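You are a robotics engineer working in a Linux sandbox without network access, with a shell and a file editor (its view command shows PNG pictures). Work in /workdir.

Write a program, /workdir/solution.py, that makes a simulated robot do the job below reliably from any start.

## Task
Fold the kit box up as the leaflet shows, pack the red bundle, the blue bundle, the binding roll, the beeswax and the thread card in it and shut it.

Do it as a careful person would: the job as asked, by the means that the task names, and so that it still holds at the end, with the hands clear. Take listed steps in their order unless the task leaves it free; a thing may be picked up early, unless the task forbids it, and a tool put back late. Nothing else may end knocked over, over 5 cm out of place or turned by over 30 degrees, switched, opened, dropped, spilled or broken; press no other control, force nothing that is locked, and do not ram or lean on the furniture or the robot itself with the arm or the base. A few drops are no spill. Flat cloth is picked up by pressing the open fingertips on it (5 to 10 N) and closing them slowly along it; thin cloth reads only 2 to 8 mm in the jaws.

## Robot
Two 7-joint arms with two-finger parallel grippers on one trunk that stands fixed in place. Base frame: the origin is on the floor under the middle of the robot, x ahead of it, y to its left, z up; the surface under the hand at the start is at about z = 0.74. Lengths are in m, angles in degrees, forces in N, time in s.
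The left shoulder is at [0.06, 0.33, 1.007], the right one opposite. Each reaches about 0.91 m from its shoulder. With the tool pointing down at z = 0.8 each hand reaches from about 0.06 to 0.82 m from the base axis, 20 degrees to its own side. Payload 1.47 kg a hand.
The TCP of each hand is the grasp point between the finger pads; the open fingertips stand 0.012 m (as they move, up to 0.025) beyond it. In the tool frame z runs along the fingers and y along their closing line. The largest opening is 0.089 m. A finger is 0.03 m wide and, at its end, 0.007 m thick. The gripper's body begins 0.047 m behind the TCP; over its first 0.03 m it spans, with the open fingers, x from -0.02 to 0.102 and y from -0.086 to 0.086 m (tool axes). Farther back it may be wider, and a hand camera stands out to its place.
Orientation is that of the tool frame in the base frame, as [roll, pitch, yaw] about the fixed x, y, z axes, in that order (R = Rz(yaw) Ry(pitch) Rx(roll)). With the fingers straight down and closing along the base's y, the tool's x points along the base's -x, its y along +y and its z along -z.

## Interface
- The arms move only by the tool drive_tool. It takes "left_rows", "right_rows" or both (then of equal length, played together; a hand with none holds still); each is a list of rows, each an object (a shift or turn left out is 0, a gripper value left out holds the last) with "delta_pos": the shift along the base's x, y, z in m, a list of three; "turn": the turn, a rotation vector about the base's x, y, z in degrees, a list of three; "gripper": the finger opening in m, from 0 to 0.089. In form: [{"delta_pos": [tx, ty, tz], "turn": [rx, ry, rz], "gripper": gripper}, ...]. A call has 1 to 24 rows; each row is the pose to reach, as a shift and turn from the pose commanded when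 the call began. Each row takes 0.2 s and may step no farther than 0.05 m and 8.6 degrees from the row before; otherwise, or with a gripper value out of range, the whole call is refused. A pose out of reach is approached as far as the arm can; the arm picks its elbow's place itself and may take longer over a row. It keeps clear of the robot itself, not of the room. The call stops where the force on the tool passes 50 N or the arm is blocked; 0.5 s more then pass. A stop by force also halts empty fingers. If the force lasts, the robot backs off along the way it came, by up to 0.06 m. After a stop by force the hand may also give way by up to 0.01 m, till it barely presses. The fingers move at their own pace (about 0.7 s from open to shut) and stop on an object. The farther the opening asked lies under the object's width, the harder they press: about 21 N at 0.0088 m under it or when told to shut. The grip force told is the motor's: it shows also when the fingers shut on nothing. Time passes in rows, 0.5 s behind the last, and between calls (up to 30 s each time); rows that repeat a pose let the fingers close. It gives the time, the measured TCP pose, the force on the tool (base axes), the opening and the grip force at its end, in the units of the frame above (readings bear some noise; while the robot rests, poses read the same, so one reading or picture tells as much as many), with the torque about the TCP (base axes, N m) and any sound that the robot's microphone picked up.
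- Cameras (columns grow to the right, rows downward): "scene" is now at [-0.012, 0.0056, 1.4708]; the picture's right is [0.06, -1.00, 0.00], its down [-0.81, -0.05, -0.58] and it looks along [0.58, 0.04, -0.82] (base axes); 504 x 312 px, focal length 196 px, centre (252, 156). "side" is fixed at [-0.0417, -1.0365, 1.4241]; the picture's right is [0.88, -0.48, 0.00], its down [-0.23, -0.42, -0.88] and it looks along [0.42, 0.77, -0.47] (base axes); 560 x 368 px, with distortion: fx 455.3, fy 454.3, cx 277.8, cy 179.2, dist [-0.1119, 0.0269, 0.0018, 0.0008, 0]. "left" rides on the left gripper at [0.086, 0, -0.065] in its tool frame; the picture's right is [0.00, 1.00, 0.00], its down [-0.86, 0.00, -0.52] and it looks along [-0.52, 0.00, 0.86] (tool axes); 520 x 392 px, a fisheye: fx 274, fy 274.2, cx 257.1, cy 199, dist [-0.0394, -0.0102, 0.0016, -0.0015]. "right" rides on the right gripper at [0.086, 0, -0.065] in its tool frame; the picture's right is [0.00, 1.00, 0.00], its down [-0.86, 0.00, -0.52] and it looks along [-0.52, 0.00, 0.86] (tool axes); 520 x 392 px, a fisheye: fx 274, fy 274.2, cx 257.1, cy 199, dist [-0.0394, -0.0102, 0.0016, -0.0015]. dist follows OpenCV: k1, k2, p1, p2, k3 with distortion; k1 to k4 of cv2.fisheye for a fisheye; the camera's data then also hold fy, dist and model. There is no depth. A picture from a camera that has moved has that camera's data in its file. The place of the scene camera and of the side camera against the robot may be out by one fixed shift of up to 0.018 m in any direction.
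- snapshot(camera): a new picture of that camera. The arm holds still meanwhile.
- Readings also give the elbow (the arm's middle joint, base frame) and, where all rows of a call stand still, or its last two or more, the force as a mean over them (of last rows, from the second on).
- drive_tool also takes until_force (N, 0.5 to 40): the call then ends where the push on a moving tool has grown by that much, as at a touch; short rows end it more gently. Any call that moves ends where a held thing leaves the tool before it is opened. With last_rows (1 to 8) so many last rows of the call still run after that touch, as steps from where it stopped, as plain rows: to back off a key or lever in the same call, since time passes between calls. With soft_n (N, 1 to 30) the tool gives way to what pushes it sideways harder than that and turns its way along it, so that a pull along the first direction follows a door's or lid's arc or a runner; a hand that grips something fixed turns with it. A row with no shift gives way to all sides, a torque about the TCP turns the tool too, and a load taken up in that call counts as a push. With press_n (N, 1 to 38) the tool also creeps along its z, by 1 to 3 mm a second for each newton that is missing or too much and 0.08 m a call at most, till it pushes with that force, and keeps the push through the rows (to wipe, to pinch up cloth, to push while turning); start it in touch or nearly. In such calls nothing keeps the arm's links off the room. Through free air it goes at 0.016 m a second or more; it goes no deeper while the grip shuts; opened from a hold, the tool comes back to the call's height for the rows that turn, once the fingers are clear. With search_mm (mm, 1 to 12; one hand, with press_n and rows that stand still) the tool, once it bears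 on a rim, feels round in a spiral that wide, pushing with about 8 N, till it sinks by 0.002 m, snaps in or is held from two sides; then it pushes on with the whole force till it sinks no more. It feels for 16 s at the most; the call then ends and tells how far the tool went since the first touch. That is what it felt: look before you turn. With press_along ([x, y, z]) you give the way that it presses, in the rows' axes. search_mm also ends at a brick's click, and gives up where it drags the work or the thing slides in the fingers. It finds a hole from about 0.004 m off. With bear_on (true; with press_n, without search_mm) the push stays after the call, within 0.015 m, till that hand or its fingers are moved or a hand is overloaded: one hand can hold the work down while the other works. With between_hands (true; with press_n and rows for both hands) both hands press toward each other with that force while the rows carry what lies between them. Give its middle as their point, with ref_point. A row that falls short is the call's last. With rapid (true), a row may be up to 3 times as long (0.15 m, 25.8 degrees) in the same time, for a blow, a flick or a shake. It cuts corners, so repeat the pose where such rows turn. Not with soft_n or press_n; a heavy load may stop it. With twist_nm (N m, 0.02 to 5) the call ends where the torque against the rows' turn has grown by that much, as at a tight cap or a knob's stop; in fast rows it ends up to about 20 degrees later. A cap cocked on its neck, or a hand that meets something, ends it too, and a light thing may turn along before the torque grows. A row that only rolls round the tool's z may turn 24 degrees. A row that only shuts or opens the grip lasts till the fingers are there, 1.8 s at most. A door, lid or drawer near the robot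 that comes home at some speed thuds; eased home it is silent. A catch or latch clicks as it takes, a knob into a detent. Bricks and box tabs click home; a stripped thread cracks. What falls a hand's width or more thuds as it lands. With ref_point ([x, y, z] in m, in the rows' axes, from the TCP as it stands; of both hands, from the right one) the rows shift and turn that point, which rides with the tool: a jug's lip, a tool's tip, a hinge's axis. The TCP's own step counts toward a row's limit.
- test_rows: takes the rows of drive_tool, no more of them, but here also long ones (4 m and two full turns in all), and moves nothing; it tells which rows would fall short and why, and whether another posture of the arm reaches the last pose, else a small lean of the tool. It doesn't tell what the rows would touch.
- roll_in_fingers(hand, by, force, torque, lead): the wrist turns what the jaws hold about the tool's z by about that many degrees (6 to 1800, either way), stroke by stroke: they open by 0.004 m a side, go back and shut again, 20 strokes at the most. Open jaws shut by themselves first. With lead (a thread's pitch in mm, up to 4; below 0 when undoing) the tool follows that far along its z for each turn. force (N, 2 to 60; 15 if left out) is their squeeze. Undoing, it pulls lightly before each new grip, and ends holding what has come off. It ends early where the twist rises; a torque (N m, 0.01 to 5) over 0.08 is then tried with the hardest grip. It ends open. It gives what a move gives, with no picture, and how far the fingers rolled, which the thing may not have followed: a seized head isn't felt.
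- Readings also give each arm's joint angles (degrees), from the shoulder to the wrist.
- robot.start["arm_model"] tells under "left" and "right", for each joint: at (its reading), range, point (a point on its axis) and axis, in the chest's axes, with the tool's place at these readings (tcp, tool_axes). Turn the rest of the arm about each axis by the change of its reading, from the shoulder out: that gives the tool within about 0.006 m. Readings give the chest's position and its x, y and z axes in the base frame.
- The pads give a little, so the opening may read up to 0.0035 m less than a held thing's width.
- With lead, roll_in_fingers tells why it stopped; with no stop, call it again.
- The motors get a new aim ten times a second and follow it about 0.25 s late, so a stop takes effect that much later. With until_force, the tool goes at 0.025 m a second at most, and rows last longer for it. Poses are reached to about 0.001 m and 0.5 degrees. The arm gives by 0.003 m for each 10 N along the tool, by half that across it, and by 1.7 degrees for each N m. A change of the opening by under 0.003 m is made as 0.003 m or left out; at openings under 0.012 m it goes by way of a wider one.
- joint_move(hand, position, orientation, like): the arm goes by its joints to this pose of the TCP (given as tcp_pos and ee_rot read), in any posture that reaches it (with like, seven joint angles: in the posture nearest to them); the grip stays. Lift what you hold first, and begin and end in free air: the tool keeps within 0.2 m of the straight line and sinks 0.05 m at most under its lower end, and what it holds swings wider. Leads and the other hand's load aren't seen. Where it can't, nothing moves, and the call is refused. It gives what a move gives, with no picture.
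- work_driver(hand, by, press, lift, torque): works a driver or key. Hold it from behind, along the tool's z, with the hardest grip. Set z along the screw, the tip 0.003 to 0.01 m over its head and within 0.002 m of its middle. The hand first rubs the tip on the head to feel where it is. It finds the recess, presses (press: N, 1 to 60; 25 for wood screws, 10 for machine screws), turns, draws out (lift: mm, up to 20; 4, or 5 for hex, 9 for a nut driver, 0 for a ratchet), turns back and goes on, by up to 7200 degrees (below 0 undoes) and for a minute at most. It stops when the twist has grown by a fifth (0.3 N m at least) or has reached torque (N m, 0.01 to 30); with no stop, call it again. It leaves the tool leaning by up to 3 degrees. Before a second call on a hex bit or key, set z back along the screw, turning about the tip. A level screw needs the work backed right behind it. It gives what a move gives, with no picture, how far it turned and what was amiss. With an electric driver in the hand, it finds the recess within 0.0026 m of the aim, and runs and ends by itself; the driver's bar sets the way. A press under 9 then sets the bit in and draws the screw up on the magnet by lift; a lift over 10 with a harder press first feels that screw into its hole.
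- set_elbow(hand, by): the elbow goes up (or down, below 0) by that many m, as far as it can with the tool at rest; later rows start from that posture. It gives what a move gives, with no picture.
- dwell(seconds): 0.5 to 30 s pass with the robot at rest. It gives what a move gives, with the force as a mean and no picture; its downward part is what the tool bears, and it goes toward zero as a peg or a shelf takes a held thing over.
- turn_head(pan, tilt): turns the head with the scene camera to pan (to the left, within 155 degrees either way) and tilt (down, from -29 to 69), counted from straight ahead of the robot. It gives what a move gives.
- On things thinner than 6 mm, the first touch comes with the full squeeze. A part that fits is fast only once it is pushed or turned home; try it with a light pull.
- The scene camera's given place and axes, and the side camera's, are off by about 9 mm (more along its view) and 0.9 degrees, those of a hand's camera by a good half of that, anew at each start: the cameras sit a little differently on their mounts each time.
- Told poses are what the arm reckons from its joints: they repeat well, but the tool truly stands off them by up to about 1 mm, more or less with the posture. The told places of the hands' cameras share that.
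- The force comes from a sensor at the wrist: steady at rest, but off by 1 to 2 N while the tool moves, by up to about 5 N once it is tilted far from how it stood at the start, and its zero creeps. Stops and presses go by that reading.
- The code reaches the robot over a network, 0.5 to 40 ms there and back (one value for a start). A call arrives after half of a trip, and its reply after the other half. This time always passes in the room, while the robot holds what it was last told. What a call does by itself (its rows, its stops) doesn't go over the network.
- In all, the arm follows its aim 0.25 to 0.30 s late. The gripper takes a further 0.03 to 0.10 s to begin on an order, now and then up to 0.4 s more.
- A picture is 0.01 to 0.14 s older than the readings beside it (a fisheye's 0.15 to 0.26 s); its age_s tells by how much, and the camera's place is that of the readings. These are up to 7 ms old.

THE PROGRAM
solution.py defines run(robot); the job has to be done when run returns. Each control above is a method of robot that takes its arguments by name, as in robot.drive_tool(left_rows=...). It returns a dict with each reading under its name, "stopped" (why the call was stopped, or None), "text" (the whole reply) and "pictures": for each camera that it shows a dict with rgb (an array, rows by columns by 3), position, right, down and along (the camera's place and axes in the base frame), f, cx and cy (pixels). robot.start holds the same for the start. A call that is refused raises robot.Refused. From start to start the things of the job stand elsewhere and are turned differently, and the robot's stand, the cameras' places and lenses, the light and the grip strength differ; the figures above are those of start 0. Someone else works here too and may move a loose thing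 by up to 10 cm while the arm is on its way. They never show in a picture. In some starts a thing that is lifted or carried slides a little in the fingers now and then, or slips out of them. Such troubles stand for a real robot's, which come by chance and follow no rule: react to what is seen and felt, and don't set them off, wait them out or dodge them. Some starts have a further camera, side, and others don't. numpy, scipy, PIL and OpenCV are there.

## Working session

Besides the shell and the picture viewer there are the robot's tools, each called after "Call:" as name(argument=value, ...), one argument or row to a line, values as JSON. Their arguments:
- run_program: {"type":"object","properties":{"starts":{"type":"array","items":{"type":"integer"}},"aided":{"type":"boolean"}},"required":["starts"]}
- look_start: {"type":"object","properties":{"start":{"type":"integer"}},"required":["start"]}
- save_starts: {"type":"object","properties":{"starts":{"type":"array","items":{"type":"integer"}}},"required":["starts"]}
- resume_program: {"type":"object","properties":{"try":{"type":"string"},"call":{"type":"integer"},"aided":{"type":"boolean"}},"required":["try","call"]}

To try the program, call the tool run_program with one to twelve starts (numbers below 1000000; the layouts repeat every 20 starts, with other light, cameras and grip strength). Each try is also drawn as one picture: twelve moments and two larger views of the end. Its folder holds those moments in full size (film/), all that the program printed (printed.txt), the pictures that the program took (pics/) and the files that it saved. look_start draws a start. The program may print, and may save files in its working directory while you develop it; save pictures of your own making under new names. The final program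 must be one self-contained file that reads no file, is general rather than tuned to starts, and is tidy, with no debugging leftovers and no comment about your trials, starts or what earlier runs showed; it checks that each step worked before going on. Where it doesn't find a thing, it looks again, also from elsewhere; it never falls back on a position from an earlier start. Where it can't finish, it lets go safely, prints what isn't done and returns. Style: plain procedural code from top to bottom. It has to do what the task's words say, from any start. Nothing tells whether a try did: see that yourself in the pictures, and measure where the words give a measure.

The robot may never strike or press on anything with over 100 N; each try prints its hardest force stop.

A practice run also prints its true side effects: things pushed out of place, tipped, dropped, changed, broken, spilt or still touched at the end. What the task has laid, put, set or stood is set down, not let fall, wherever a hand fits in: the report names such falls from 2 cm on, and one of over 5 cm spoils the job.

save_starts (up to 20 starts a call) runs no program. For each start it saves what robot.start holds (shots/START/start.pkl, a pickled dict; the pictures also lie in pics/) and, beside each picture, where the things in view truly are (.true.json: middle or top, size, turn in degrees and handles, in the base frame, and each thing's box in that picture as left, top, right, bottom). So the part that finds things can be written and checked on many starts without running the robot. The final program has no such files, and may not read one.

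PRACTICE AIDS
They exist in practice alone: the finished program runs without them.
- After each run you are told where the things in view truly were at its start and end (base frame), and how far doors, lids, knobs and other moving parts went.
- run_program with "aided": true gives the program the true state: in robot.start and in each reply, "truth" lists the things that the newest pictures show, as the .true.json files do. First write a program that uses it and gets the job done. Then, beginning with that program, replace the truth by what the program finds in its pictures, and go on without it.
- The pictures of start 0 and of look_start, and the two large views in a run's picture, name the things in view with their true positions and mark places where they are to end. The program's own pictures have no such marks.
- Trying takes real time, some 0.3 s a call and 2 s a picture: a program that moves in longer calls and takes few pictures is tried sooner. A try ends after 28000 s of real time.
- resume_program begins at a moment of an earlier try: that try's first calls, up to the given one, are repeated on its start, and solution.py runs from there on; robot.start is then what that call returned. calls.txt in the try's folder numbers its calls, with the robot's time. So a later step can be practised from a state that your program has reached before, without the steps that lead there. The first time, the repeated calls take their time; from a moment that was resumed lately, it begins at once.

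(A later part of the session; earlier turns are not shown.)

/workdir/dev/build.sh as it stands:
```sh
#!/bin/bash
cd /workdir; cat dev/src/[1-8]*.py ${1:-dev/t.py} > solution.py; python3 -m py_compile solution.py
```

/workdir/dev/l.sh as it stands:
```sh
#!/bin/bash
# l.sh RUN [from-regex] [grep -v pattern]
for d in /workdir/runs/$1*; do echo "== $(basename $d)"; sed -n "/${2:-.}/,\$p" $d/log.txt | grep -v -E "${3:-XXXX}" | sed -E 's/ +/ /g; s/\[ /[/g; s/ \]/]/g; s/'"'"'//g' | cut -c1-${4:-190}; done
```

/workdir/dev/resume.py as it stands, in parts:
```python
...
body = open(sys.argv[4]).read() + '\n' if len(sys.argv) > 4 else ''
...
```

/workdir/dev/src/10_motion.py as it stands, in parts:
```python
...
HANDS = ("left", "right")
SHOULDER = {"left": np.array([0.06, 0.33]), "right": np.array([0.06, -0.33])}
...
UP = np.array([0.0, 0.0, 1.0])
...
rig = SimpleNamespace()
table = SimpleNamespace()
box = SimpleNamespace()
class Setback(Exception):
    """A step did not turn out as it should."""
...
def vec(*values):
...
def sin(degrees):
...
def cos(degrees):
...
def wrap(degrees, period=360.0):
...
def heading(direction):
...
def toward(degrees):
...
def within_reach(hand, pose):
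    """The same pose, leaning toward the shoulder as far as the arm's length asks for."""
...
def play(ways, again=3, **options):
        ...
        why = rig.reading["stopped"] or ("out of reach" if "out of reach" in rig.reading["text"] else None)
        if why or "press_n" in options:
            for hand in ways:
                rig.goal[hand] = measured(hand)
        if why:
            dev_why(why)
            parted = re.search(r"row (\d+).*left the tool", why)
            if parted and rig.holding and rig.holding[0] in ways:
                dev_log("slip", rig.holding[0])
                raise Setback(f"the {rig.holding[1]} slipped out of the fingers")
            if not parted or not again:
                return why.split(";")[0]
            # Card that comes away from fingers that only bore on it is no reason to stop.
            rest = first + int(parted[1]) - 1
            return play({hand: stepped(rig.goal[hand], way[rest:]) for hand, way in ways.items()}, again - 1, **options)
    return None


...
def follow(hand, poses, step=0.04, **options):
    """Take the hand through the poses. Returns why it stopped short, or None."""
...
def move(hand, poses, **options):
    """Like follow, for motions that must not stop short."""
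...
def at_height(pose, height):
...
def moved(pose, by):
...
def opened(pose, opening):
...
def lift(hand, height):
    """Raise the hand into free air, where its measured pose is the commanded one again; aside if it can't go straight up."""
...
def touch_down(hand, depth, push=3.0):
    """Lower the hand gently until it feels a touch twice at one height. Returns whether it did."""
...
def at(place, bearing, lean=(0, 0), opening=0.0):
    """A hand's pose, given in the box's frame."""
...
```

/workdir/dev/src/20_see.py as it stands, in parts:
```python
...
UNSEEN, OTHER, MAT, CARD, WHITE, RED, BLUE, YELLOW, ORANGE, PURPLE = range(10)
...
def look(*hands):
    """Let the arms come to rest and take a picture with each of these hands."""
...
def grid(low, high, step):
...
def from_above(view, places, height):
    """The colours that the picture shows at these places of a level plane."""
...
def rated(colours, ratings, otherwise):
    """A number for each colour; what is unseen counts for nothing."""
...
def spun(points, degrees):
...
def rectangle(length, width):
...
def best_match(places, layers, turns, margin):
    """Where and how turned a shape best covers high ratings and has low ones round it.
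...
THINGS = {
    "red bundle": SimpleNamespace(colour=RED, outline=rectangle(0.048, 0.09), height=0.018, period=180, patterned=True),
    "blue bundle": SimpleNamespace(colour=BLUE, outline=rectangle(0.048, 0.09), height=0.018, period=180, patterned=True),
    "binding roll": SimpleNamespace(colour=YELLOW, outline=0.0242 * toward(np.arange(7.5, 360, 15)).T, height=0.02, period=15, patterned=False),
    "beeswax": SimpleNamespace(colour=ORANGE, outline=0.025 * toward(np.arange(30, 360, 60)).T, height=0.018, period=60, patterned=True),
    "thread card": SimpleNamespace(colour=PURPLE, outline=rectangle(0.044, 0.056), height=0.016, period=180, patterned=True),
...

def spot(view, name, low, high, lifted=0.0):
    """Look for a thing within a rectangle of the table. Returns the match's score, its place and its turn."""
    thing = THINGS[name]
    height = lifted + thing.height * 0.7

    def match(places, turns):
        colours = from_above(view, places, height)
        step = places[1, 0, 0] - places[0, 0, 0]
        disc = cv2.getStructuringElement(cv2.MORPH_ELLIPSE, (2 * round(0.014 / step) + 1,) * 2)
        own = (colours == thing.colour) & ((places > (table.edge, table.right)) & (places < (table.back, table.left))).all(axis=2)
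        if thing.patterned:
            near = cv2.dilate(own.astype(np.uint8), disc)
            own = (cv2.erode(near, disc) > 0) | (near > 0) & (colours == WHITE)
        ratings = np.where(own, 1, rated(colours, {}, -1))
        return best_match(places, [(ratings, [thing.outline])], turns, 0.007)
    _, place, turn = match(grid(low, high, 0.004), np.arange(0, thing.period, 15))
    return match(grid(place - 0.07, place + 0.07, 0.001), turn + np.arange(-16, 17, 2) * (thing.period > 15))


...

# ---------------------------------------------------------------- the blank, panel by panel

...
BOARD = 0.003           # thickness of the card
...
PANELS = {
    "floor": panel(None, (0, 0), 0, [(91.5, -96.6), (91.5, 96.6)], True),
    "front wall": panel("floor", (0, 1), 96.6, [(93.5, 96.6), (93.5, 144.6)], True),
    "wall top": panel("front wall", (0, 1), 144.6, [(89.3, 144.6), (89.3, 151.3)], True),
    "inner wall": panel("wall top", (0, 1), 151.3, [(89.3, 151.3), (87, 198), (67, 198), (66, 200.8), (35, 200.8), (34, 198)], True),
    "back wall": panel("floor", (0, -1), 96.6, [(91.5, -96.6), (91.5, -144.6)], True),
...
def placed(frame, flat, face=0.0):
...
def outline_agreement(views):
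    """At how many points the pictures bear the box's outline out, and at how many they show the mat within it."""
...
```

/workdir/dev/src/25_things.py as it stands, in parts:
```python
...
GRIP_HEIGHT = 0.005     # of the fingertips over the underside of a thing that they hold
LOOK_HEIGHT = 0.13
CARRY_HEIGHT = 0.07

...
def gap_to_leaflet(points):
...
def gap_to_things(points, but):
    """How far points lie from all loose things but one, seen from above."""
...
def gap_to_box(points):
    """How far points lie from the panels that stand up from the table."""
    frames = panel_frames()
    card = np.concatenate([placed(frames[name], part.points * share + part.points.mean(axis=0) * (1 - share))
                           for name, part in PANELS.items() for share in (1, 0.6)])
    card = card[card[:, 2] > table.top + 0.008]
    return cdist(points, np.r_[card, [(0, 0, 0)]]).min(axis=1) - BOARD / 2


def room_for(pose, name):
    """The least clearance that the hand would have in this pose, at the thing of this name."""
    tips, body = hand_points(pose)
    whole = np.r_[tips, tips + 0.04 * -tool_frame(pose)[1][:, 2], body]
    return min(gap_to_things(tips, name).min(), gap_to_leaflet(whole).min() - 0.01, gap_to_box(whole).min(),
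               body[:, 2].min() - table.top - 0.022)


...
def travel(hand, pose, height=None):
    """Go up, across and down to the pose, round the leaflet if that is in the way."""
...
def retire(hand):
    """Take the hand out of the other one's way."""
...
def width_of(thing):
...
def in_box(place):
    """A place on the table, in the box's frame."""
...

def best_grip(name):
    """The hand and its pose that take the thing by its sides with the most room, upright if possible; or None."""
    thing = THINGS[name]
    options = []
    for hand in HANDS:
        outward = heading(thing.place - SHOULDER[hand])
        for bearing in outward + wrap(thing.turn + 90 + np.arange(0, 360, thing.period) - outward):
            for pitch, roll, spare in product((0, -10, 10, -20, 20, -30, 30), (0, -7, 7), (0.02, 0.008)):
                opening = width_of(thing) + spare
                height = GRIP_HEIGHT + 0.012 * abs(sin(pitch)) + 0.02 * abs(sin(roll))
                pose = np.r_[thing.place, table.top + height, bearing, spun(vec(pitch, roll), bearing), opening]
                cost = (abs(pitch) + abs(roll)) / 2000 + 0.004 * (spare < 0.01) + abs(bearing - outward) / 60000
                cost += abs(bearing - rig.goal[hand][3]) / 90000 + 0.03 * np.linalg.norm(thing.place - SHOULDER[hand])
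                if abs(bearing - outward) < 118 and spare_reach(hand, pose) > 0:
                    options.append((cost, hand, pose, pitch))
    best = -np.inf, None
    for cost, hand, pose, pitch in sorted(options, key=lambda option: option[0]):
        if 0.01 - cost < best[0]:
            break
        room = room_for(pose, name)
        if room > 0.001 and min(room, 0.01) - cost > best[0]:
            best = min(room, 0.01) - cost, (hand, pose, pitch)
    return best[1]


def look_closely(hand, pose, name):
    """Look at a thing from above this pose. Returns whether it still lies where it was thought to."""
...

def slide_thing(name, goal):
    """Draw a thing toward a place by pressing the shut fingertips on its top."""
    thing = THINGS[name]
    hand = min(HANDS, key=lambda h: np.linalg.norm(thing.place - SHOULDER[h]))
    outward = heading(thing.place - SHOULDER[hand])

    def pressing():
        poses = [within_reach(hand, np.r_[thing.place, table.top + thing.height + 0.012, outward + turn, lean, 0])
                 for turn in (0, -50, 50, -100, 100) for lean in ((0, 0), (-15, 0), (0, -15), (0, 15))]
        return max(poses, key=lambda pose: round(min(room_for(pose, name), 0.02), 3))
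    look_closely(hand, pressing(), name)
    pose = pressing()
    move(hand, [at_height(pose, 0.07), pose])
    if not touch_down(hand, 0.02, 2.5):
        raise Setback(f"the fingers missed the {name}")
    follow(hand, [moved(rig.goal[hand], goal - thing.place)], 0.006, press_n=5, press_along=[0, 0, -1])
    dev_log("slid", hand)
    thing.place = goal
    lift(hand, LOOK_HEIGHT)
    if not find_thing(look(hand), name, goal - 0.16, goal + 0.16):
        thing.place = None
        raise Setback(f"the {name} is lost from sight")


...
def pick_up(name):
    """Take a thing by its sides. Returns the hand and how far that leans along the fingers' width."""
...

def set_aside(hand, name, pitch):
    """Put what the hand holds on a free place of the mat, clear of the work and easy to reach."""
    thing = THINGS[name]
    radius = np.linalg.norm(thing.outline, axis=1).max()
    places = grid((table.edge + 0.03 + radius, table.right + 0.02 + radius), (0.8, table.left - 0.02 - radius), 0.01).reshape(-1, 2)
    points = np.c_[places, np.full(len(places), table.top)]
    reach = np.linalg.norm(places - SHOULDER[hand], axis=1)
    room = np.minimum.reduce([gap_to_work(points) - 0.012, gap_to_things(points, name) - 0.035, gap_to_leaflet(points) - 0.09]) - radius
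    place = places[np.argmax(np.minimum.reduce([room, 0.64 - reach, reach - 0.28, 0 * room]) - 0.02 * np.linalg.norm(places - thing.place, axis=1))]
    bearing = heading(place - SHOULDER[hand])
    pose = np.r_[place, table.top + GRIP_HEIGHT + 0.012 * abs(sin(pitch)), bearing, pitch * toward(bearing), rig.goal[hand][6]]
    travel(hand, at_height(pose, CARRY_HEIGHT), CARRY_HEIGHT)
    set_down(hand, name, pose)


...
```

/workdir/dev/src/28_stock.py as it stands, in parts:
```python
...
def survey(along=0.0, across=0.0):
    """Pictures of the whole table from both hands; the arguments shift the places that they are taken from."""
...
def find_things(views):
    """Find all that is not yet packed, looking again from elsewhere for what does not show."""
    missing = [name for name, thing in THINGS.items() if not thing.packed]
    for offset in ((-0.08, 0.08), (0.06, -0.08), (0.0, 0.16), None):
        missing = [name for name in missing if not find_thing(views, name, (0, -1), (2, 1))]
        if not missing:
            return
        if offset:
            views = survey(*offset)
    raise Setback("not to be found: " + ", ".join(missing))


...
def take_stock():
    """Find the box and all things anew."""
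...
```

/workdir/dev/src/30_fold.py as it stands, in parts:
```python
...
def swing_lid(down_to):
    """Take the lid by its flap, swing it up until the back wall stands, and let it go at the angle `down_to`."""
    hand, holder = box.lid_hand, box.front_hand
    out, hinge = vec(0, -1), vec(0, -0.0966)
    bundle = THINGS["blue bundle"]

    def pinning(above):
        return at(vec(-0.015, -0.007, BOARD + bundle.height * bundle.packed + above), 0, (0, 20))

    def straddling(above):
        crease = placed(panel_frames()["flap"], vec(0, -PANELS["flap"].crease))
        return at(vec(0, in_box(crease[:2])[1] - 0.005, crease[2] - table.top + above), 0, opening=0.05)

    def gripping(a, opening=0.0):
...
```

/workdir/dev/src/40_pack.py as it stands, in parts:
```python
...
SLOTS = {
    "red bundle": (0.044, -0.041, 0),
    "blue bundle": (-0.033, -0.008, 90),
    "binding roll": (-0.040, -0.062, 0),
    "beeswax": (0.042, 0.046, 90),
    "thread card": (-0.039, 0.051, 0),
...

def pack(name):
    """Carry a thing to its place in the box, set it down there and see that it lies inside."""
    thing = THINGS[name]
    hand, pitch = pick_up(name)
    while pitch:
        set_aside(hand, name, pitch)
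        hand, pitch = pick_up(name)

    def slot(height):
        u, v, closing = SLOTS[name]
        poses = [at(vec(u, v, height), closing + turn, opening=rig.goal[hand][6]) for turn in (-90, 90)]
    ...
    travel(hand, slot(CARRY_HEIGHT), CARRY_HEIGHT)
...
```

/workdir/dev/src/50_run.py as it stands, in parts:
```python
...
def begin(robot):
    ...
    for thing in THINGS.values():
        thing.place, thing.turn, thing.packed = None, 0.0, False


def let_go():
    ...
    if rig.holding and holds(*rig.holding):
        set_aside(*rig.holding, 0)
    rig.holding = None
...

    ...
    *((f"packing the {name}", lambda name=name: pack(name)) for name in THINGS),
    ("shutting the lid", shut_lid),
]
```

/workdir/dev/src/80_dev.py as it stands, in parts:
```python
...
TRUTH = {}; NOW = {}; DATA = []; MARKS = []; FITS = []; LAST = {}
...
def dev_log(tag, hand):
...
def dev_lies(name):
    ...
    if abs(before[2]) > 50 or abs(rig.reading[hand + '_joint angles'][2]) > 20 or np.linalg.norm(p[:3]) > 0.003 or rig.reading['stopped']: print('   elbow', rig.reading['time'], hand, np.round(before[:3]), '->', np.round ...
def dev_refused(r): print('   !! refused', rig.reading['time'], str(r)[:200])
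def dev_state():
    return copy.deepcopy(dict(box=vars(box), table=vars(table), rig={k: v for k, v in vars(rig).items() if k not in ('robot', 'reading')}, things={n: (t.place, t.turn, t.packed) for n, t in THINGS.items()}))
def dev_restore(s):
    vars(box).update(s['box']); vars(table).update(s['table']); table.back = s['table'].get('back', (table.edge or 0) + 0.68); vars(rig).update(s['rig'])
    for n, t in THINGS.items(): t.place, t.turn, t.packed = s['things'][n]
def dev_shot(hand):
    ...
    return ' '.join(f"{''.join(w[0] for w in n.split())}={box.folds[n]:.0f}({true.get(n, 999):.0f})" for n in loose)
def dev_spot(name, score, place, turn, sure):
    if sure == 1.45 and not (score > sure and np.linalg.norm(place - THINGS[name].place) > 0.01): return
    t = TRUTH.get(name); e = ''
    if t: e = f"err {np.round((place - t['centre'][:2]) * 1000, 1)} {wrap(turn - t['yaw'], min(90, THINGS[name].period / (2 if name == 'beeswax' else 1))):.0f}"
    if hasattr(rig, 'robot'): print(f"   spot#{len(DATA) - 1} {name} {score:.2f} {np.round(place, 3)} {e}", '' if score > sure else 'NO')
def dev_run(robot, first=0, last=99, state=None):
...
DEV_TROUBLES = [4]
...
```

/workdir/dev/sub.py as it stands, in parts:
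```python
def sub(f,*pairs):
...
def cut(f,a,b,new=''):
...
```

Call:
resume_program(
  try="053_start80",
  call=769,
  aided=true,
)

```text
start 80: the program ran to its end; ended at 1167 s after 12 calls; force stops 3, the hardest at 50 N; side effects: none; picture: runs/059_start80/film.png
truly, at the start (base frame, m): kit box middle [0.439, 0.138, 0.741], turned 154.0 degrees; red bundle middle [0.43, 0.472, 0.749], turned 112.0 degrees; kit box inside top [0.439, 0.137, 0.743], turned 154.0 degrees; blue bundle middle [0.671, 0.326, 0.749], turned -91.0 degrees; binding roll middle [0.53, -0.173, 0.75], turned -59.0 degrees; beeswax middle [0.395, -0.43, 0.749], turned 24.0 degrees; thread card middle [0.744, -0.265, 0.748], turned -120.0 degrees; kit box front wall middle [0.492, 0.247, 0.741], turned to -0.0 degrees (shut 90.0, open 0.0); kit box wall top middle [0.504, 0.272, 0.741], turned to -0.0 degrees (shut 90.0, open 0.0); kit box inner wall middle [0.515, 0.296, 0.741], turned to 0.0 degrees (shut 90.0, open 0.0); kit box right front ear middle [0.389, 0.299, 0.741], turned to -0.0 degrees (shut 90.0, open 0.0); kit box left front ear middle [0.597, 0.198, 0.741], turned to -0.0 degrees (shut 90.0, open 0.0); kit box right side middle [0.335, 0.189, 0.741], turned to 0.0 degrees (shut 90.0, open 0.0); kit box left side middle [0.544, 0.088, 0.741], turned to 0.0 degrees (shut 90.0, open 0.0); kit box left lid wing middle [0.431, -0.123, 0.741], turned to 0.0 degrees (shut 90.0, open 0.0); kit box lid middle [0.337, -0.075, 0.741], turned to 0.0 degrees (shut 90.0, open 0.0)
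truly, at the end (base frame, m): kit box middle [0.473, 0.088, 0.741], turned -180.0 degrees; red bundle middle [0.514, 0.21, 0.78], turned 105.0 degrees; kit box inside top [0.473, 0.086, 0.743], turned -180.0 degrees; blue bundle middle [0.674, 0.396, 0.749], turned 6.0 degrees; binding roll middle [0.534, -0.361, 0.75], turned -78.0 degrees; beeswax middle [0.395, -0.43, 0.749], turned 24.0 degrees; thread card middle [0.744, -0.265, 0.748], turned -120.0 degrees; kit box left side middle [0.565, 0.088, 0.766], turned to 89.1 degrees (shut 90.0, open 0.0); kit box wall top middle [0.473, 0.181, 0.79], turned to 86.1 degrees (shut 90.0, open 0.0); kit box inner wall middle [0.473, 0.177, 0.766], turned to 93.0 degrees (shut 90.0, open 0.0); kit box left back ear middle [0.538, -0.006, 0.766], turned to 88.9 degrees (shut 90.0, open 0.0); kit box front wall middle [0.473, 0.184, 0.766], turned to 89.4 degrees (shut 90.0, open 0.0); kit box right front ear middle [0.41, 0.181, 0.766], turned to 89.6 degrees (shut 90.0, open 0.0); kit box back wall middle [0.474, -0.033, 0.743], turned to 2.8 degrees (shut 90.0, open 0.0); kit box right side middle [0.381, 0.087, 0.766], turned to 89.1 degrees (shut 90.0, open 0.0); kit box right back ear middle [0.409, -0.006, 0.766], turned to 89.0 degrees (shut 90.0, open 0.0)
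truly, parts that move: kit box front wall turns from 90 (shut) to 0 (open) degrees: -0 at the start, -0 to 90.6 on the way, 89.4 at the end; kit box wall top turns from 90 (shut) to 0 (open) degrees: -0 at the start, -0 to 87.7 on the way, 86.1 at the end; kit box inner wall turns from 90 (shut) to 0 (open) degrees: 0 at the start, 0 to 124 on the way, 93 at the end; kit box right front ear turns from 90 (shut) to 0 (open) degrees: -0 at the start, -0 to 98.2 on the way, 89.6 at the end; kit box left front ear turns from 90 (shut) to 0 (open) degrees: -0 at the start, -0 to 90.6 on the way, 89.6 at the end; kit box right side turns from 90 (shut) to 0 (open) degrees: 0 at the start, 0 to 92 on the way, 89.1 at the end; kit box left side turns from 90 (shut) to 0 (open) degrees: 0 at the start, 0 to 92 on the way, 89.1 at the end; kit box left lid wing turns from 90 (shut) to 0 (open) degrees: 0 at the start, 0 to 144.8 on the way, 85.5 at the end
```

```bash
cd /workdir && dev/l.sh 059 | cut -c1-220; tail -15 runs/059_start80/calls.txt
```

```text
== 059_start80
10 x t=1147.3 real=0
 spot#0 red bundle 1.66 [0.428 0.473] err [-2. 1.] 2 
 gripped t=1162.5 l [-46.5 382.8 5.] F [-0.1 -0. 0.] 0.0483 
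 !! 1166.5 stopped in row 11 (left hand): the held thing left the tool; the commanded pose is now the measured []
 slip t=1166.5 l [69.3 8.9 69.8] F [-0.3 -0.3 -0.5] 0.0384 
x: the red bundle slipped out of the fingers
 at [experiment:1566, travel:734, move:204, follow:181, play:158] 1166.5
Traceback (most recent call last):
 File "solution.py", line 1547, in dev_run
 if not carry_out(what, step): break
 File "solution.py", line 1458, in carry_out
 dev_trouble()
 File "solution.py", line 1559, in dev_trouble
 if DEV_TROUBLES[0] < 0: raise RuntimeError(enough)
RuntimeError: enough

end 1166.5 real=22
767 1144.2 s snapshot
768 1146.2 s drive_tool
769 1147.3 s dwell
770 1150.0 s drive_tool
771 1150.8 s drive_tool
772 1153.6 s drive_tool
773 1155.1 s drive_tool
774 1156.3 s dwell
775 1156.3 s snapshot
776 1157.8 s drive_tool
777 1158.8 s dwell
778 1161.0 s drive_tool
779 1162.5 s drive_tool
780 1163.7 s drive_tool
781 1166.5 s drive_tool
```

View /workdir/runs/059_start80/film.png

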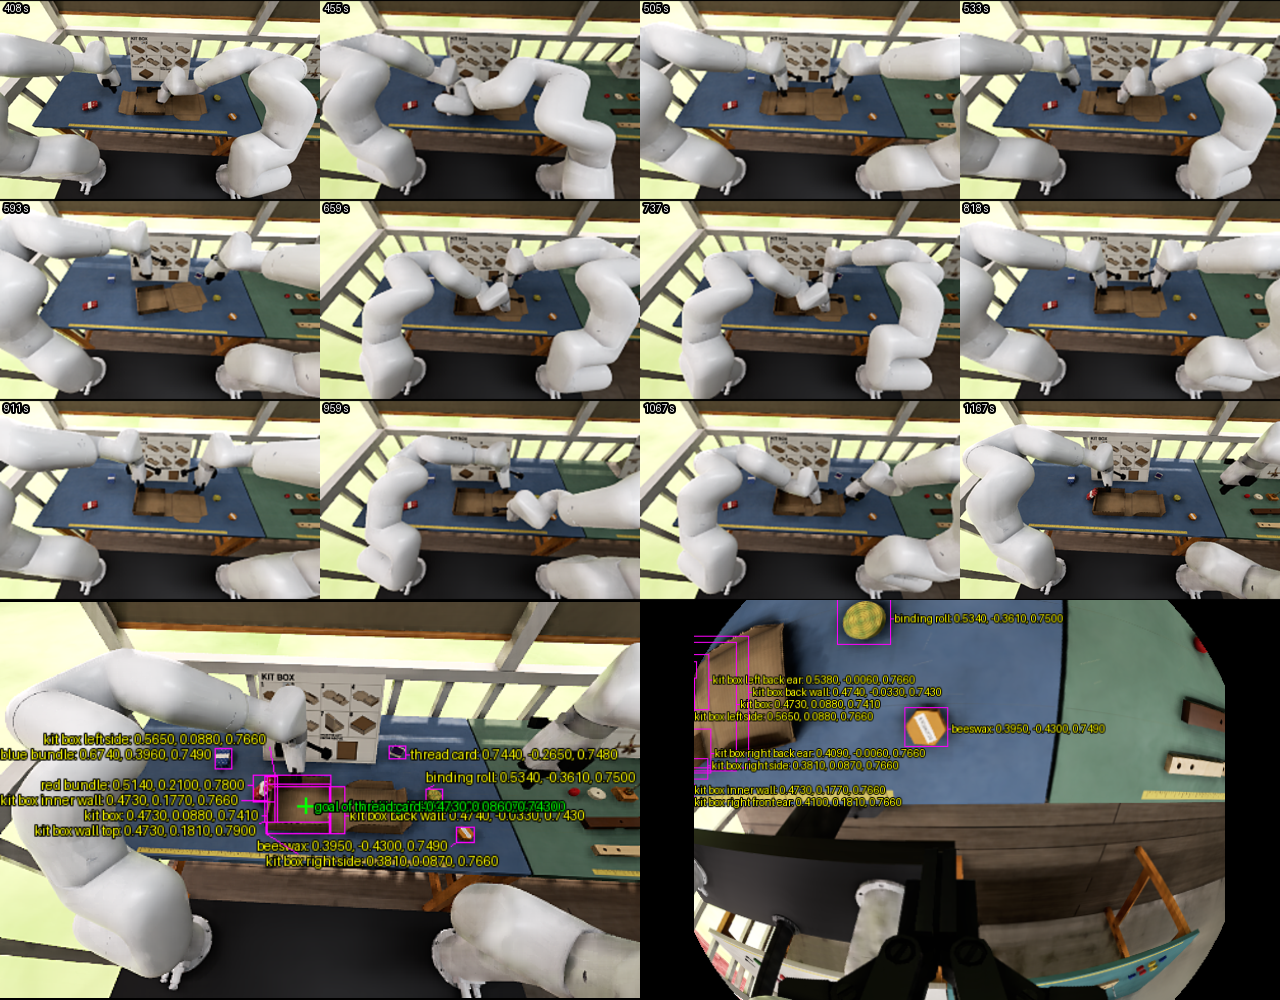

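```bash
cd /workdir && cat > dev/x.py <<'E'
def experiment():
    spots = {"red bundle": (0.085, -0.04, 0), "blue bundle": (-0.088, 0.02, 0), "binding roll": (0.10, -0.02, 90), "beeswax": (-0.06, -0.087, 90), "thread card": (0.08, -0.23, 0)}
    for name, (u, v, closing) in spots.items():
        hand, pitch = pick_up(name)
        poses = [at(vec(u, v, CARRY_HEIGHT), closing + turn, opening=rig.goal[hand][6]) for turn in (-90, 90)]
        pose = min(poses, key=lambda pose: abs(wrap(pose[3] - heading(pose[:2] - SHOULDER[hand]))))
        try: travel(hand, pose, CARRY_HEIGHT)
        except Setback as e: print(e)
        rig.holding = None
        move(hand, [opened(rig.goal[hand], 0.07)] * 4)
        lift(hand, 0.15); look(hand)
        THINGS[name].place = None
        print(name, TRUTH.get(name))
    survey()
E
python3 dev/resume.py 053_start80 10 10 dev/x.py
```

```text
time 1147.3 ['769 1147.3 s dwell']
```

Call:
resume_program(
  try="053_start80",
  call=769,
  aided=true,
)

```text
start 80: the program ran to its end; ended at 1184 s after 25 calls; force stops 0; side effects: kit red was dropped, not set down; red bundle was let fall 5 cm into its place; picture: runs/060_start80/film.png
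truly, at the start (base frame, m): kit box middle [0.439, 0.138, 0.741], turned 154.0 degrees; red bundle middle [0.43, 0.472, 0.749], turned 112.0 degrees; kit box inside top [0.439, 0.137, 0.743], turned 154.0 degrees; blue bundle middle [0.671, 0.326, 0.749], turned -91.0 degrees; binding roll middle [0.53, -0.173, 0.75], turned -59.0 degrees; beeswax middle [0.395, -0.43, 0.749], turned 24.0 degrees; thread card middle [0.744, -0.265, 0.748], turned -120.0 degrees; kit box front wall middle [0.492, 0.247, 0.741], turned to -0.0 degrees (shut 90.0, open 0.0); kit box wall top middle [0.504, 0.272, 0.741], turned to -0.0 degrees (shut 90.0, open 0.0); kit box inner wall middle [0.515, 0.296, 0.741], turned to 0.0 degrees (shut 90.0, open 0.0); kit box right front ear middle [0.389, 0.299, 0.741], turned to -0.0 degrees (shut 90.0, open 0.0); kit box left front ear middle [0.597, 0.198, 0.741], turned to -0.0 degrees (shut 90.0, open 0.0); kit box right side middle [0.335, 0.189, 0.741], turned to 0.0 degrees (shut 90.0, open 0.0); kit box left side middle [0.544, 0.088, 0.741], turned to 0.0 degrees (shut 90.0, open 0.0); kit box left lid wing middle [0.431, -0.123, 0.741], turned to 0.0 degrees (shut 90.0, open 0.0); kit box lid middle [0.337, -0.075, 0.741], turned to 0.0 degrees (shut 90.0, open 0.0)
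truly, at the end (base frame, m): kit box middle [0.473, 0.088, 0.741], turned -180.0 degrees; red bundle middle [0.553, 0.049, 0.767], turned 90.0 degrees; kit box inside top [0.473, 0.087, 0.743], turned -180.0 degrees; blue bundle middle [0.589, 0.344, 0.749], turned 7.0 degrees; binding roll middle [0.534, -0.361, 0.75], turned -78.0 degrees; beeswax middle [0.395, -0.43, 0.749], turned 24.0 degrees; thread card middle [0.744, -0.265, 0.748], turned -120.0 degrees; kit box front wall middle [0.473, 0.185, 0.766], turned to 89.4 degrees (shut 90.0, open 0.0); kit box wall top middle [0.473, 0.182, 0.79], turned to 86.2 degrees (shut 90.0, open 0.0); kit box inner wall middle [0.473, 0.178, 0.766], turned to 93.0 degrees (shut 90.0, open 0.0); kit box left side middle [0.565, 0.089, 0.766], turned to 89.1 degrees (shut 90.0, open 0.0); kit box lid flap middle [0.475, -0.249, 0.76], turned to 60.1 degrees (shut 90.0, open 0.0); kit box right front ear middle [0.41, 0.182, 0.766], turned to 89.6 degrees (shut 90.0, open 0.0); kit box leaflet middle [0.773, 0.035, 0.873], turned -89.0 degrees; kit box right lid wing middle [0.39, -0.152, 0.762], turned to 98.0 degrees (shut 90.0, open 0.0); kit box lid middle [0.474, -0.148, 0.743], turned to -3.1 degrees (shut 90.0, open 0.0)
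truly, parts that move: kit box front wall turns from 90 (shut) to 0 (open) degrees: -0 at the start, -0 to 89.4 on the way, 89.4 at the end; kit box wall top turns from 90 (shut) to 0 (open) degrees: -0 at the start, -0 to 86.2 on the way, 86.2 at the end; kit box inner wall turns from 90 (shut) to 0 (open) degrees: 0 at the start, 0 to 93 on the way, 93 at the end; kit box right front ear turns from 90 (shut) to 0 (open) degrees: -0 at the start, -0 to 89.6 on the way, 89.6 at the end; kit box left front ear turns from 90 (shut) to 0 (open) degrees: -0 at the start, -0 to 89.6 on the way, 89.6 at the end; kit box right side turns from 90 (shut) to 0 (open) degrees: 0 at the start, 0 to 89.1 on the way, 89.1 at the end; kit box left side turns from 90 (shut) to 0 (open) degrees: 0 at the start, 0 to 89.1 on the way, 89.1 at the end; kit box left lid wing turns from 90 (shut) to 0 (open) degrees: 0 at the start, 0 to 85.5 on the way, 85.5 at the end
```

```bash
cd /workdir && dev/l.sh 060 | cut -c1-250; python3 -c "
from PIL import Image
import glob
fs=sorted(glob.glob('runs/060_start80/pics/*t.png'))
fs=[f for f in fs if int(f.split('/')[-1][:3])>769]
fs=fs[1:10:2]+fs[-2:]+fs[-4:-2]
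W,H=520,392
im=Image.new('RGB',(W*3,H*3))
for i,f in enumerate(fs):
    im.paste(Image.open(f).convert('RGB').resize((W,H)),((i%3)*W,(i//3)*H))
im.save('pics/v.png')
"
```

```text
== 060_start80
10 x t=1147.3 real=0
 spot#0 red bundle 1.66 [0.428 0.473] err [-2. 1.] -1 
 gripped t=1163.8 l [-47.6 382.8 4.6] F [-0.1 0.2 -0.3] 0.048 
red bundle {name: red bundle, centre: [0.553, 0.049, 0.767], size: [0.09, 0.048, 0.018], yaw: 90.0, tilt: 90, foot_top_z: [0.743, 0.791]}
 spot#2 blue bundle 1.64 [0.672 0.396] err [-2. 0.] 0 
 gripped t=1183.7 l [196.4 306.1 4.9] F [-0.2 0. -0.2] 0.0381 
x: the fingers missed the blue bundle
 at [experiment:1563, pick_up:840] 1183.7
Traceback (most recent call last):
 File "solution.py", line 1547, in dev_run
 if not carry_out(what, step): break
 File "solution.py", line 1458, in carry_out
 dev_trouble()
 File "solution.py", line 1559, in dev_trouble
 if DEV_TROUBLES[0] < 0: raise RuntimeError(enough)
RuntimeError: enough

end 1183.7 real=39
```

View /workdir/pics/v.png

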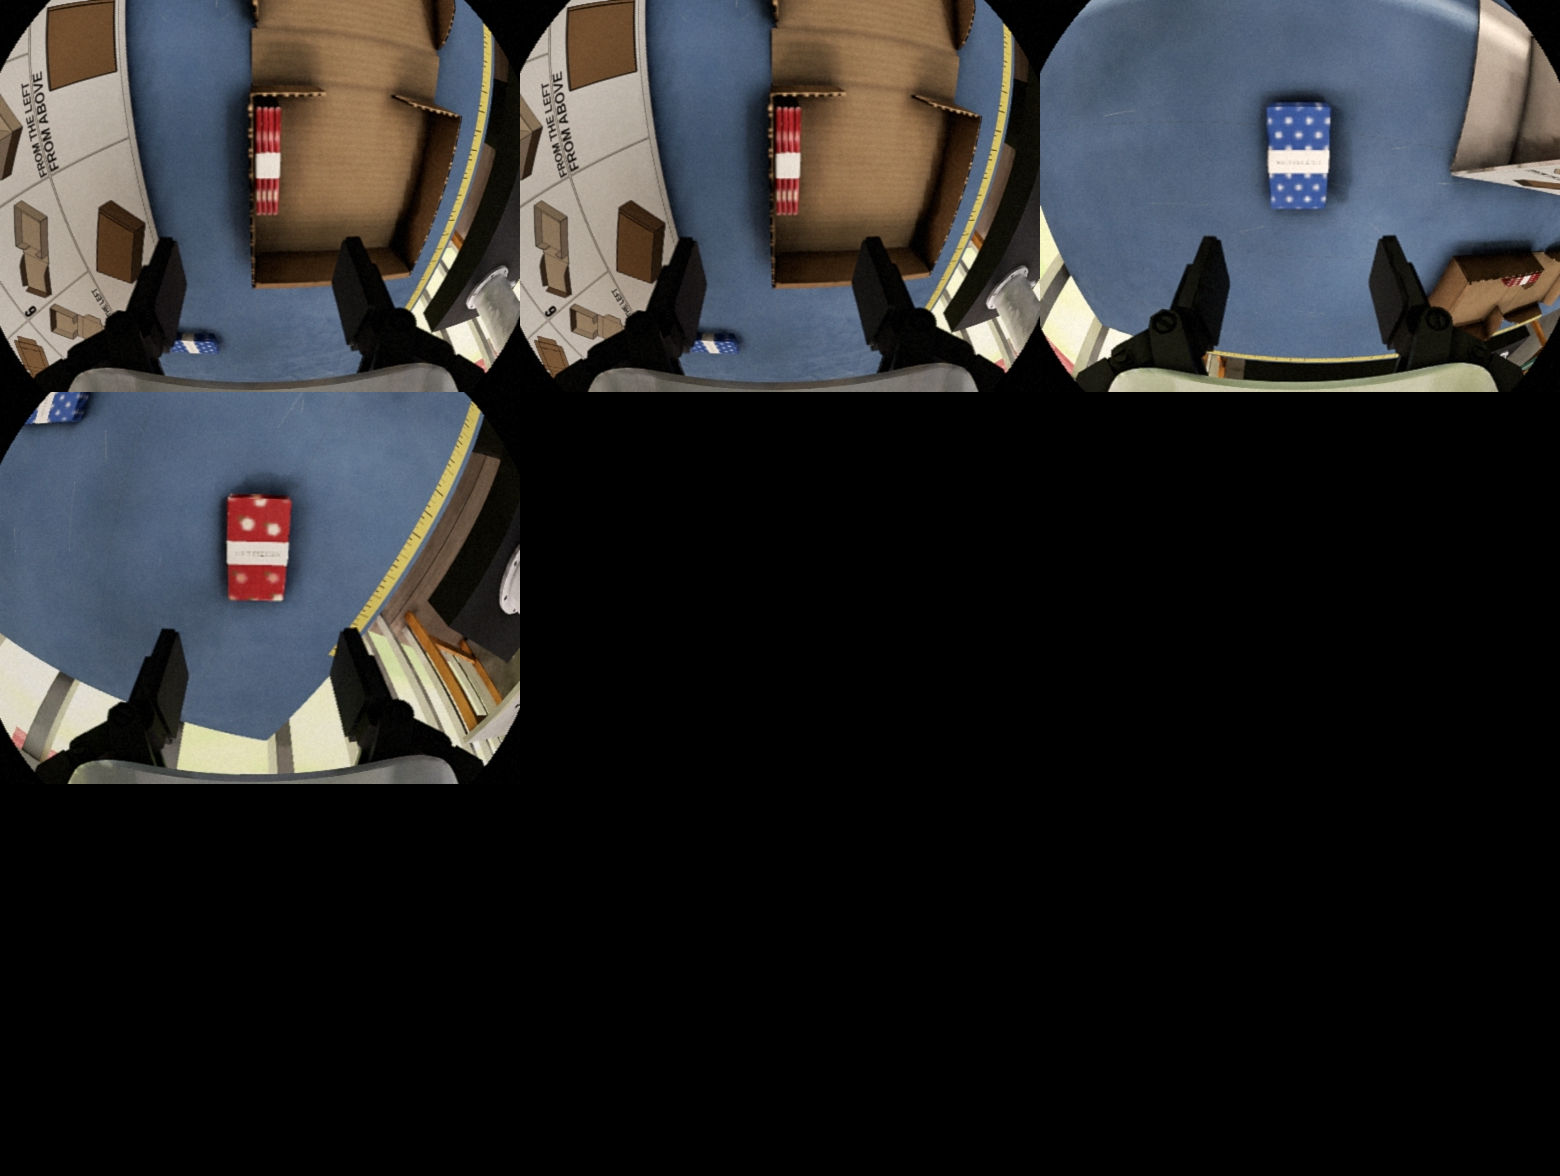

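```bash
cd /workdir && cp -r dev/src /tmp/src_060 && python3 - <<'E'
exec(open('dev/sub.py').read())
# ---- motion
sub('10_motion.py', """                dev_log("slip", rig.holding[0])
""", """                dev_log("slip", rig.holding[0])
""")
# ---- seeing
cut('20_see.py', 'def spot(', '# ---------------------------------------------------------------- the blank, panel', '''def spot(view, name, low, high, tumbled=False):
    """Look for a thing within a rectangle of the table, lying flat or else on edge. Returns the match's score, its place and its turn."""
    thing = THINGS[name]
    outline, height, period = thing.outline, thing.height * 0.7, thing.period
    if tumbled:
        outline, height, period = rectangle(thing.height, 1.8 * outline[:, 1].max()), 0.042, 180

    def match(places, turns):
        colours = from_above(view, places, height)
        step = places[1, 0, 0] - places[0, 0, 0]
        disc = cv2.getStructuringElement(cv2.MORPH_ELLIPSE, (2 * round(0.014 / step) + 1,) * 2)
        own = (colours == thing.colour) & ((places > (table.edge + 0.05 * tumbled, table.right)) & (places < (table.back, table.left))).all(axis=2)
        if thing.patterned:
            near = cv2.dilate(own.astype(np.uint8), disc)
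            own = (cv2.erode(near, disc) > 0) | (near > 0) & (colours == WHITE)
        ratings = np.where(own, 1, rated(colours, {}, -1))
        return best_match(places, [(ratings, [outline])], turns, 0.007)
    _, place, turn = match(grid(low, high, 0.004), np.arange(0, period, 15))
    return match(grid(place - 0.07, place + 0.07, 0.001), turn + np.arange(-16, 17, 2) * (period > 15))


def find_thing(views, name, low, high, sure=1.0):
    """Note where and how a thing lies, if one of the pictures shows it within this rectangle. Returns whether one does."""
    thing = THINGS[name]
    low, high = np.maximum(low, (table.edge, table.right)), np.minimum(high, (table.back, table.left))
    for tumbled in (False, True)[:1 + thing.fell]:
        score, place, turn = max((spot(view, name, low, high, tumbled) for view in views), key=lambda match: match[0])
        dev_spot(name, score, place, turn, sure, tumbled)
        if score > sure - 0.3 * tumbled:
            thing.place, thing.turn, thing.tumbled = place, turn, tumbled
            return True
    return False


''')
sub('80_dev.py', "def dev_spot(name, score, place, turn, sure):", "def dev_spot(name, score, place, turn, sure, tumbled=False):",
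 "{name} {score:.2f}", "{name}{' TUMBLED' * tumbled} {score:.2f}",
 """1))):.0f}"
    if hasattr""", """1))):.0f}" + (f" tilt {t['tilt']} z {t['centre'][2]}" if t.get('tilt') or t['centre'][2] > 0.756 else '')
    if hasattr""", "'' if score > sure else 'NO'", "'' if score > sure - 0.3 * tumbled else 'NO'")
# ---- things
sub('25_things.py', '''    card = np.concatenate([placed(frames[name], part.points * share + part.points.mean(axis=0) * (1 - share))
                           for name, part in PANELS.items() for share in (1, 0.6)])
    card = card[card[:, 2] > table.top + 0.008]
    return cdist(points, np.r_[card, [(0, 0, 0)]]).min(axis=1) - BOARD / 2
''', '''    card = np.concatenate([np.zeros((1, 3))] + [placed(frames[name], part.points * share + part.points.mean(axis=0) * (1 - share))
                                                for name, part in PANELS.items() if frames[name][0][2, 2] < cos(8) for share in (1, 0.6)])
    return cdist(points, card).min(axis=1) - BOARD / 2
''',
'''    return min(gap_to_things(tips, name).min(), gap_to_leaflet(whole).min() - 0.01, gap_to_box(whole).min(),
               body[:, 2].min() - table.top - 0.022)
''', '''    to_things = max(gap_to_things(tips, name).min(), tips[:, 2].min() - table.top - LAYER)
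    return min(to_things, gap_to_leaflet(whole).min() - 0.01, gap_to_box(whole).min(), body[:, 2].min() - table.top - LAYER)
''',
'''LOOK_HEIGHT = 0.13
''', '''LAYER = 0.022           # how high the things reach when they lie flat
LOOK_HEIGHT = 0.13
''',
'''def best_grip(name):
    """The hand and its pose that take the thing by its sides with the most room, upright if possible; or None."""
    thing = THINGS[name]
    options = []
''', '''def piled(name):
    """Whether a thing that fell has come to lie on another."""
    thing = THINGS[name]
    inside = np.concatenate([share * spun(thing.outline, thing.turn) for share in (0.4, 0.8)])
    return thing.fell and gap_to_things(thing.place + inside, name).min() < 0


def best_grip(name):
    """The hand and its pose that take the thing by its sides with the most room, upright if possible; or None."""
    thing = THINGS[name]
    if thing.tumbled:
        return None
    lowest = LAYER + 0.002 if piled(name) else GRIP_HEIGHT
    options = []
''',
"height = GRIP_HEIGHT + 0.012 * abs(sin(pitch)) + 0.02 * abs(sin(roll))", "height = lowest + 0.012 * abs(sin(pitch)) + 0.02 * abs(sin(roll))")
cut('25_things.py', 'def slide_thing(', 'def set_aside(', '''def best_touch(name):
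    """The hand and its pose that reach a thing's top with the shut fingertips."""
    thing = THINGS[name]
    hand = min(HANDS, key=lambda h: np.linalg.norm(thing.place - SHOULDER[h]))
    outward = heading(thing.place - SHOULDER[hand])
    turns = [wrap(thing.turn + 90 - outward, 180)] if thing.tumbled else (0, -50, 50, -100, 100)
    poses = [within_reach(hand, np.r_[thing.place, table.top + (0.06 if thing.tumbled else 0.03), outward + turn, lean, 0])
             for turn in turns for lean in ((0, 0), (-15, 0), (0, -15), (0, 15))]
    return hand, max(poses, key=lambda pose: round(min(room_for(pose, name), 0.008), 3))


def freest_shift(name):
    """The shift that brings a thing into more room, within reach and, if it stands on edge, over."""
    thing = THINGS[name]

    def merit(by):
        path = np.c_[thing.place + np.outer(np.linspace(0, 1, 9), by), [table.top + 0.045] * 9]
        room = np.minimum.reduce([gap_to_box(path), gap_to_leaflet(path) - 0.04, gap_to_things(path, name) + thing.tumbled,
                                  path[:, 0] - table.edge, path[:, 1] - table.right, table.left - path[:, 1]])
        if room.min() < min(room[0], 0.025) - 0.003:
            return -np.inf
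        too_far = max(0, min(np.linalg.norm(path[-1, :2] - place) for place in SHOULDER.values()) - 0.6)
        return min(room[-1], 0.07) - 0.6 * too_far + 0.3 * thing.tumbled * abs(by @ toward(thing.turn)) - 0.05 * np.linalg.norm(by)
    return max((far * toward(way) for far in (0.015, 0.03, 0.05, 0.07)[2 * thing.tumbled:] for way in range(0, 360, 15)), key=merit)


def slide_thing(name):
    """Press the shut fingertips on a thing that can't be gripped as it lies and draw it into the open."""
    hand, pose = best_touch(name)
    by = freest_shift(name)
    pose = moved(pose, 0.004 * by / np.linalg.norm(by))
    move(hand, [at_height(pose, LOOK_HEIGHT), at_height(pose, 0.085)])
    if touch_down(hand, 0.075, 2.5):
        dev_log(f"touched {by}", hand)
        follow(hand, [moved(rig.goal[hand], by)], 0.004, press_n=5, press_along=[0, 0, -1])
    dev_log("slid", hand)
    take_stock()


def holds(hand, name):
    return rig.reading[hand + "_gripper_width"] > width_of(THINGS[name]) - 0.0065


def pick_up(name):
    """Take a thing by its sides. Returns the hand and how far that leans along the fingers' width."""
    thing = THINGS[name]
    for _ in range(10):
        hand, pose = (best_grip(name) or best_touch(name))[:2]
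        if look_closely(hand, pose, name):
            grip = best_grip(name)
            if grip is None:
                slide_thing(name)
            elif grip[0] == hand:
                break
    else:
        raise Setback(f"there is no way to grip the {name}")
    hand, pose, pitch = grip
    gently = 0.075 if thing.fell else 0.024
    move(hand, [at_height(pose, LOOK_HEIGHT), moved(pose, gently * UP)])
    if not touch_down(hand, gently, 4.0) or rig.goal[hand][2] < pose[2] + 0.009:
        move(hand, [opened(rig.goal[hand], width_of(thing) - 0.01)] * 5)
        dev_log("gripped", hand)
        if holds(hand, name):
            rig.holding = hand, name
            thing.fell = True       # counts as fallen until it has been set down
            return hand, pitch
    if thing.fell:
        move(hand, [opened(rig.goal[hand], pose[6])] * 3)
        lift(hand, LOOK_HEIGHT)
        slide_thing(name)
    raise Setback(f"the fingers missed the {name}")


def set_down(hand, name, pose, gently, leeway):
    """Lower what the hand holds from above this pose, the last stretch gently, and let go if it rests within `leeway` of it."""
    thing = THINGS[name]
    move(hand, [at_height(pose, rig.goal[hand][2] - table.top), moved(pose, gently * UP)])
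    touch_down(hand, gently + 0.006, 3.0)
    dev_log("set", hand)
    if not holds(hand, name):
        raise Setback(f"the {name} slipped out of the fingers")
    if rig.goal[hand][2] > pose[2] + leeway:
        raise Setback(f"the {name} came down on something")
    rig.holding = None
    move(hand, [opened(rig.goal[hand], width_of(thing) + 0.005)] * 3)
    thing.place, thing.turn, thing.fell = pose[:2], pose[3] - 90, rig.goal[hand][2] > pose[2] + 0.013
    lift(hand, 0.08)


''')
sub('25_things.py', '''def set_aside(hand, name, pitch):''', '''def set_aside(hand, name, pitch, height=CARRY_HEIGHT):''',
'''    travel(hand, at_height(pose, CARRY_HEIGHT), CARRY_HEIGHT)
    set_down(hand, name, pose)
''', '''    travel(hand, at_height(pose, height), height)
    set_down(hand, name, pose, height - 0.04, height)
''')
sub('28_stock.py', '''    missing = [name for name, thing in THINGS.items() if not thing.packed]
''', '''    missing = [name for name, thing in THINGS.items() if not thing.packed]
    for name in set(THINGS) - set(missing):
        find_thing(views, name, box.middle - 0.09, box.middle + 0.09)
''')
cut('40_pack.py', 'def pack(', None, '''def lies_well(name):
    """Whether a thing has been set down in its place; after three tries it is enough that it lies flat in the box."""
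    thing = THINGS[name]
    if thing.tries >= 3:
        return not thing.tumbled and abs(in_box(thing.place)).max() < 0.072
    return not thing.fell and np.linalg.norm(in_box(thing.place) - SLOTS[name][:2]) < 0.008


def put_in_box(name):
    """Carry a thing to its place in the box, set it down there and look how it lies."""
    thing = THINGS[name]
    hand, pitch = pick_up(name)
    while pitch:
        set_aside(hand, name, pitch)
        hand, pitch = pick_up(name)

    def slot(height):
        u, v, closing = SLOTS[name]
        poses = [at(vec(u, v, height), closing + turn, opening=rig.goal[hand][6]) for turn in (-90, 90)]
        return min(poses, key=lambda pose: abs(wrap(pose[3] - heading(pose[:2] - SHOULDER[hand]))))
    travel(hand, slot(CARRY_HEIGHT), CARRY_HEIGHT)
    set_down(hand, name, slot(BOARD + GRIP_HEIGHT), 0.055, 0.013 if thing.tries < 3 else LAYER)
    lift(hand, LOOK_HEIGHT)
    views = look(hand)
    right, wrong = outline_agreement(views)
    dev_print('   agreement', right, wrong)
    if wrong > 0.5 * right:
        raise Setback("the box has shifted")
    if not find_thing(views, name, box.middle - 0.09, box.middle + 0.09):
        raise Setback(f"the {name} is not to be seen in the box")
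    dev_lies(name)


def pack(name):
    thing = THINGS[name]
    while not lies_well(name):
        thing.tries += 1
        if thing.tries > 6:
            raise Setback(f"the {name} does not go into the box")
        put_in_box(name)
    thing.packed = True


def check_contents():
    """See from above that all things are still in the box, having packed again any that was found missing."""
    for name, thing in THINGS.items():
        if not thing.packed:
            pack(name)
    retire(box.lid_hand)
    views = []
    for v in (0.03, -0.03):
        travel(box.front_hand, at(vec(-0.086, v, 0.16), 0, opening=0.06))
        views += look(box.front_hand)
    missing = [name for name in THINGS if not find_thing(views, name, box.middle - 0.09, box.middle + 0.09, 0.7)]
    for name in missing:
        THINGS[name].packed = False
    if missing:
        raise Setback("not to be seen in the box: " + ", ".join(missing))
''')
sub('50_run.py', "thing.place, thing.turn, thing.packed = None, 0.0, False", "thing.place, thing.turn, thing.tries = None, 0.0, 0\n        thing.packed = thing.fell = thing.tumbled = False",
 "set_aside(*rig.holding, 0)", "set_aside(*rig.holding, 0, 0.1)",
 '''    ("shutting the lid", shut_lid),''', '''    ("checking the contents", check_contents),
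    ("shutting the lid", shut_lid),''')
sub('30_fold.py', "return at(vec(-0.015, -0.007, BOARD + bundle.height * bundle.packed + above), 0, (0, 20))",
 "return at(np.r_[perch[:2], perch[2] + above], 0, (0, 20))",
 """    bundle = THINGS["blue bundle"]
""", """    perch = vec(-0.015, -0.007, BOARD)
    if THINGS["blue bundle"].packed:
        perch = np.r_[np.clip(in_box(THINGS["blue bundle"].place) + (0.015, 0), -0.04, 0.04), LAYER * (1 + any(map(piled, THINGS)))]
""")
sub('80_dev.py', "def dev_refused(r)", "def dev_print(*a): print(*a)\ndef dev_refused(r)",
 "things={n: (t.place, t.turn, t.packed) for n, t in THINGS.items()}", "things={n: (t.place, t.turn, t.packed, t.fell, t.tumbled, t.tries) for n, t in THINGS.items()}",
 "t.place, t.turn, t.packed = s['things'][n]", "t.place, t.turn, t.packed, t.fell, t.tumbled, t.tries = (*s['things'][n], False, False, 0)[:6]")
E
cat > dev/drops.py <<'E'
_travel = travel
def travel(hand, pose, height=None):
    if rig.holding and rig.holding[1] in DROPS and abs(in_box(pose[:2])).max() < 0.09:
        u, v, closing = DROPS.pop(rig.holding[1])
        poses = [at(vec(u, v, CARRY_HEIGHT), closing + turn, opening=rig.goal[hand][6]) for turn in (-90, 90)]
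        _travel(hand, min(poses, key=lambda pose: abs(wrap(pose[3] - heading(pose[:2] - SHOULDER[hand])))), CARRY_HEIGHT)
        name = rig.holding[1]; rig.holding = None
        move(hand, [opened(rig.goal[hand], 0.07)] * 4)
        raise Setback('test drop of the ' + name)
    _travel(hand, pose, height)
DEV_TROUBLES[0] = 25
E
cat > dev/droptest.sh <<'E'
#!/bin/bash
# droptest.sh RUN first last 'DROPS dict'
cd /workdir; python3 dev/resume.py $1 $2 $3; (echo "DROPS = $4"; cat dev/drops.py dev/t.py) > /tmp/t.py; dev/build.sh /tmp/t.py
E
chmod +x dev/droptest.sh; grep -n "things'\]" dev/*.py | head
dev/droptest.sh 053_start80 10 16 '{"red bundle": (0.085, -0.04, 0), "blue bundle": (0.03, 0.108, 0), "binding roll": (-0.10, 0.03, 90), "beeswax": (0.05, -0.02, 90), "thread card": (0.08, -0.23, 0)}'
```

```text
dev/col.py:11:    v=load(f); J=json.load(open(f[:-4]+'.true.json')); T={t['name']:t for t in J['things']}
dev/v10.py:8:        T=T if isinstance(T,list) else T['things']
dev/v12.py:23:                res[n]['t' if e<0.025 else 'f'].append((round(s,2),run[-2:],k,round(e*1000),d['state']['things'][n][2]))
dev/v3.py:5:    for f in glob.glob(f'/workdir/shots/{s}/pics/*.true.json'): T.update({t['name']:t for t in json.load(open(f))['things']})
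time 1147.3 ['769 1147.3 s dwell']
```

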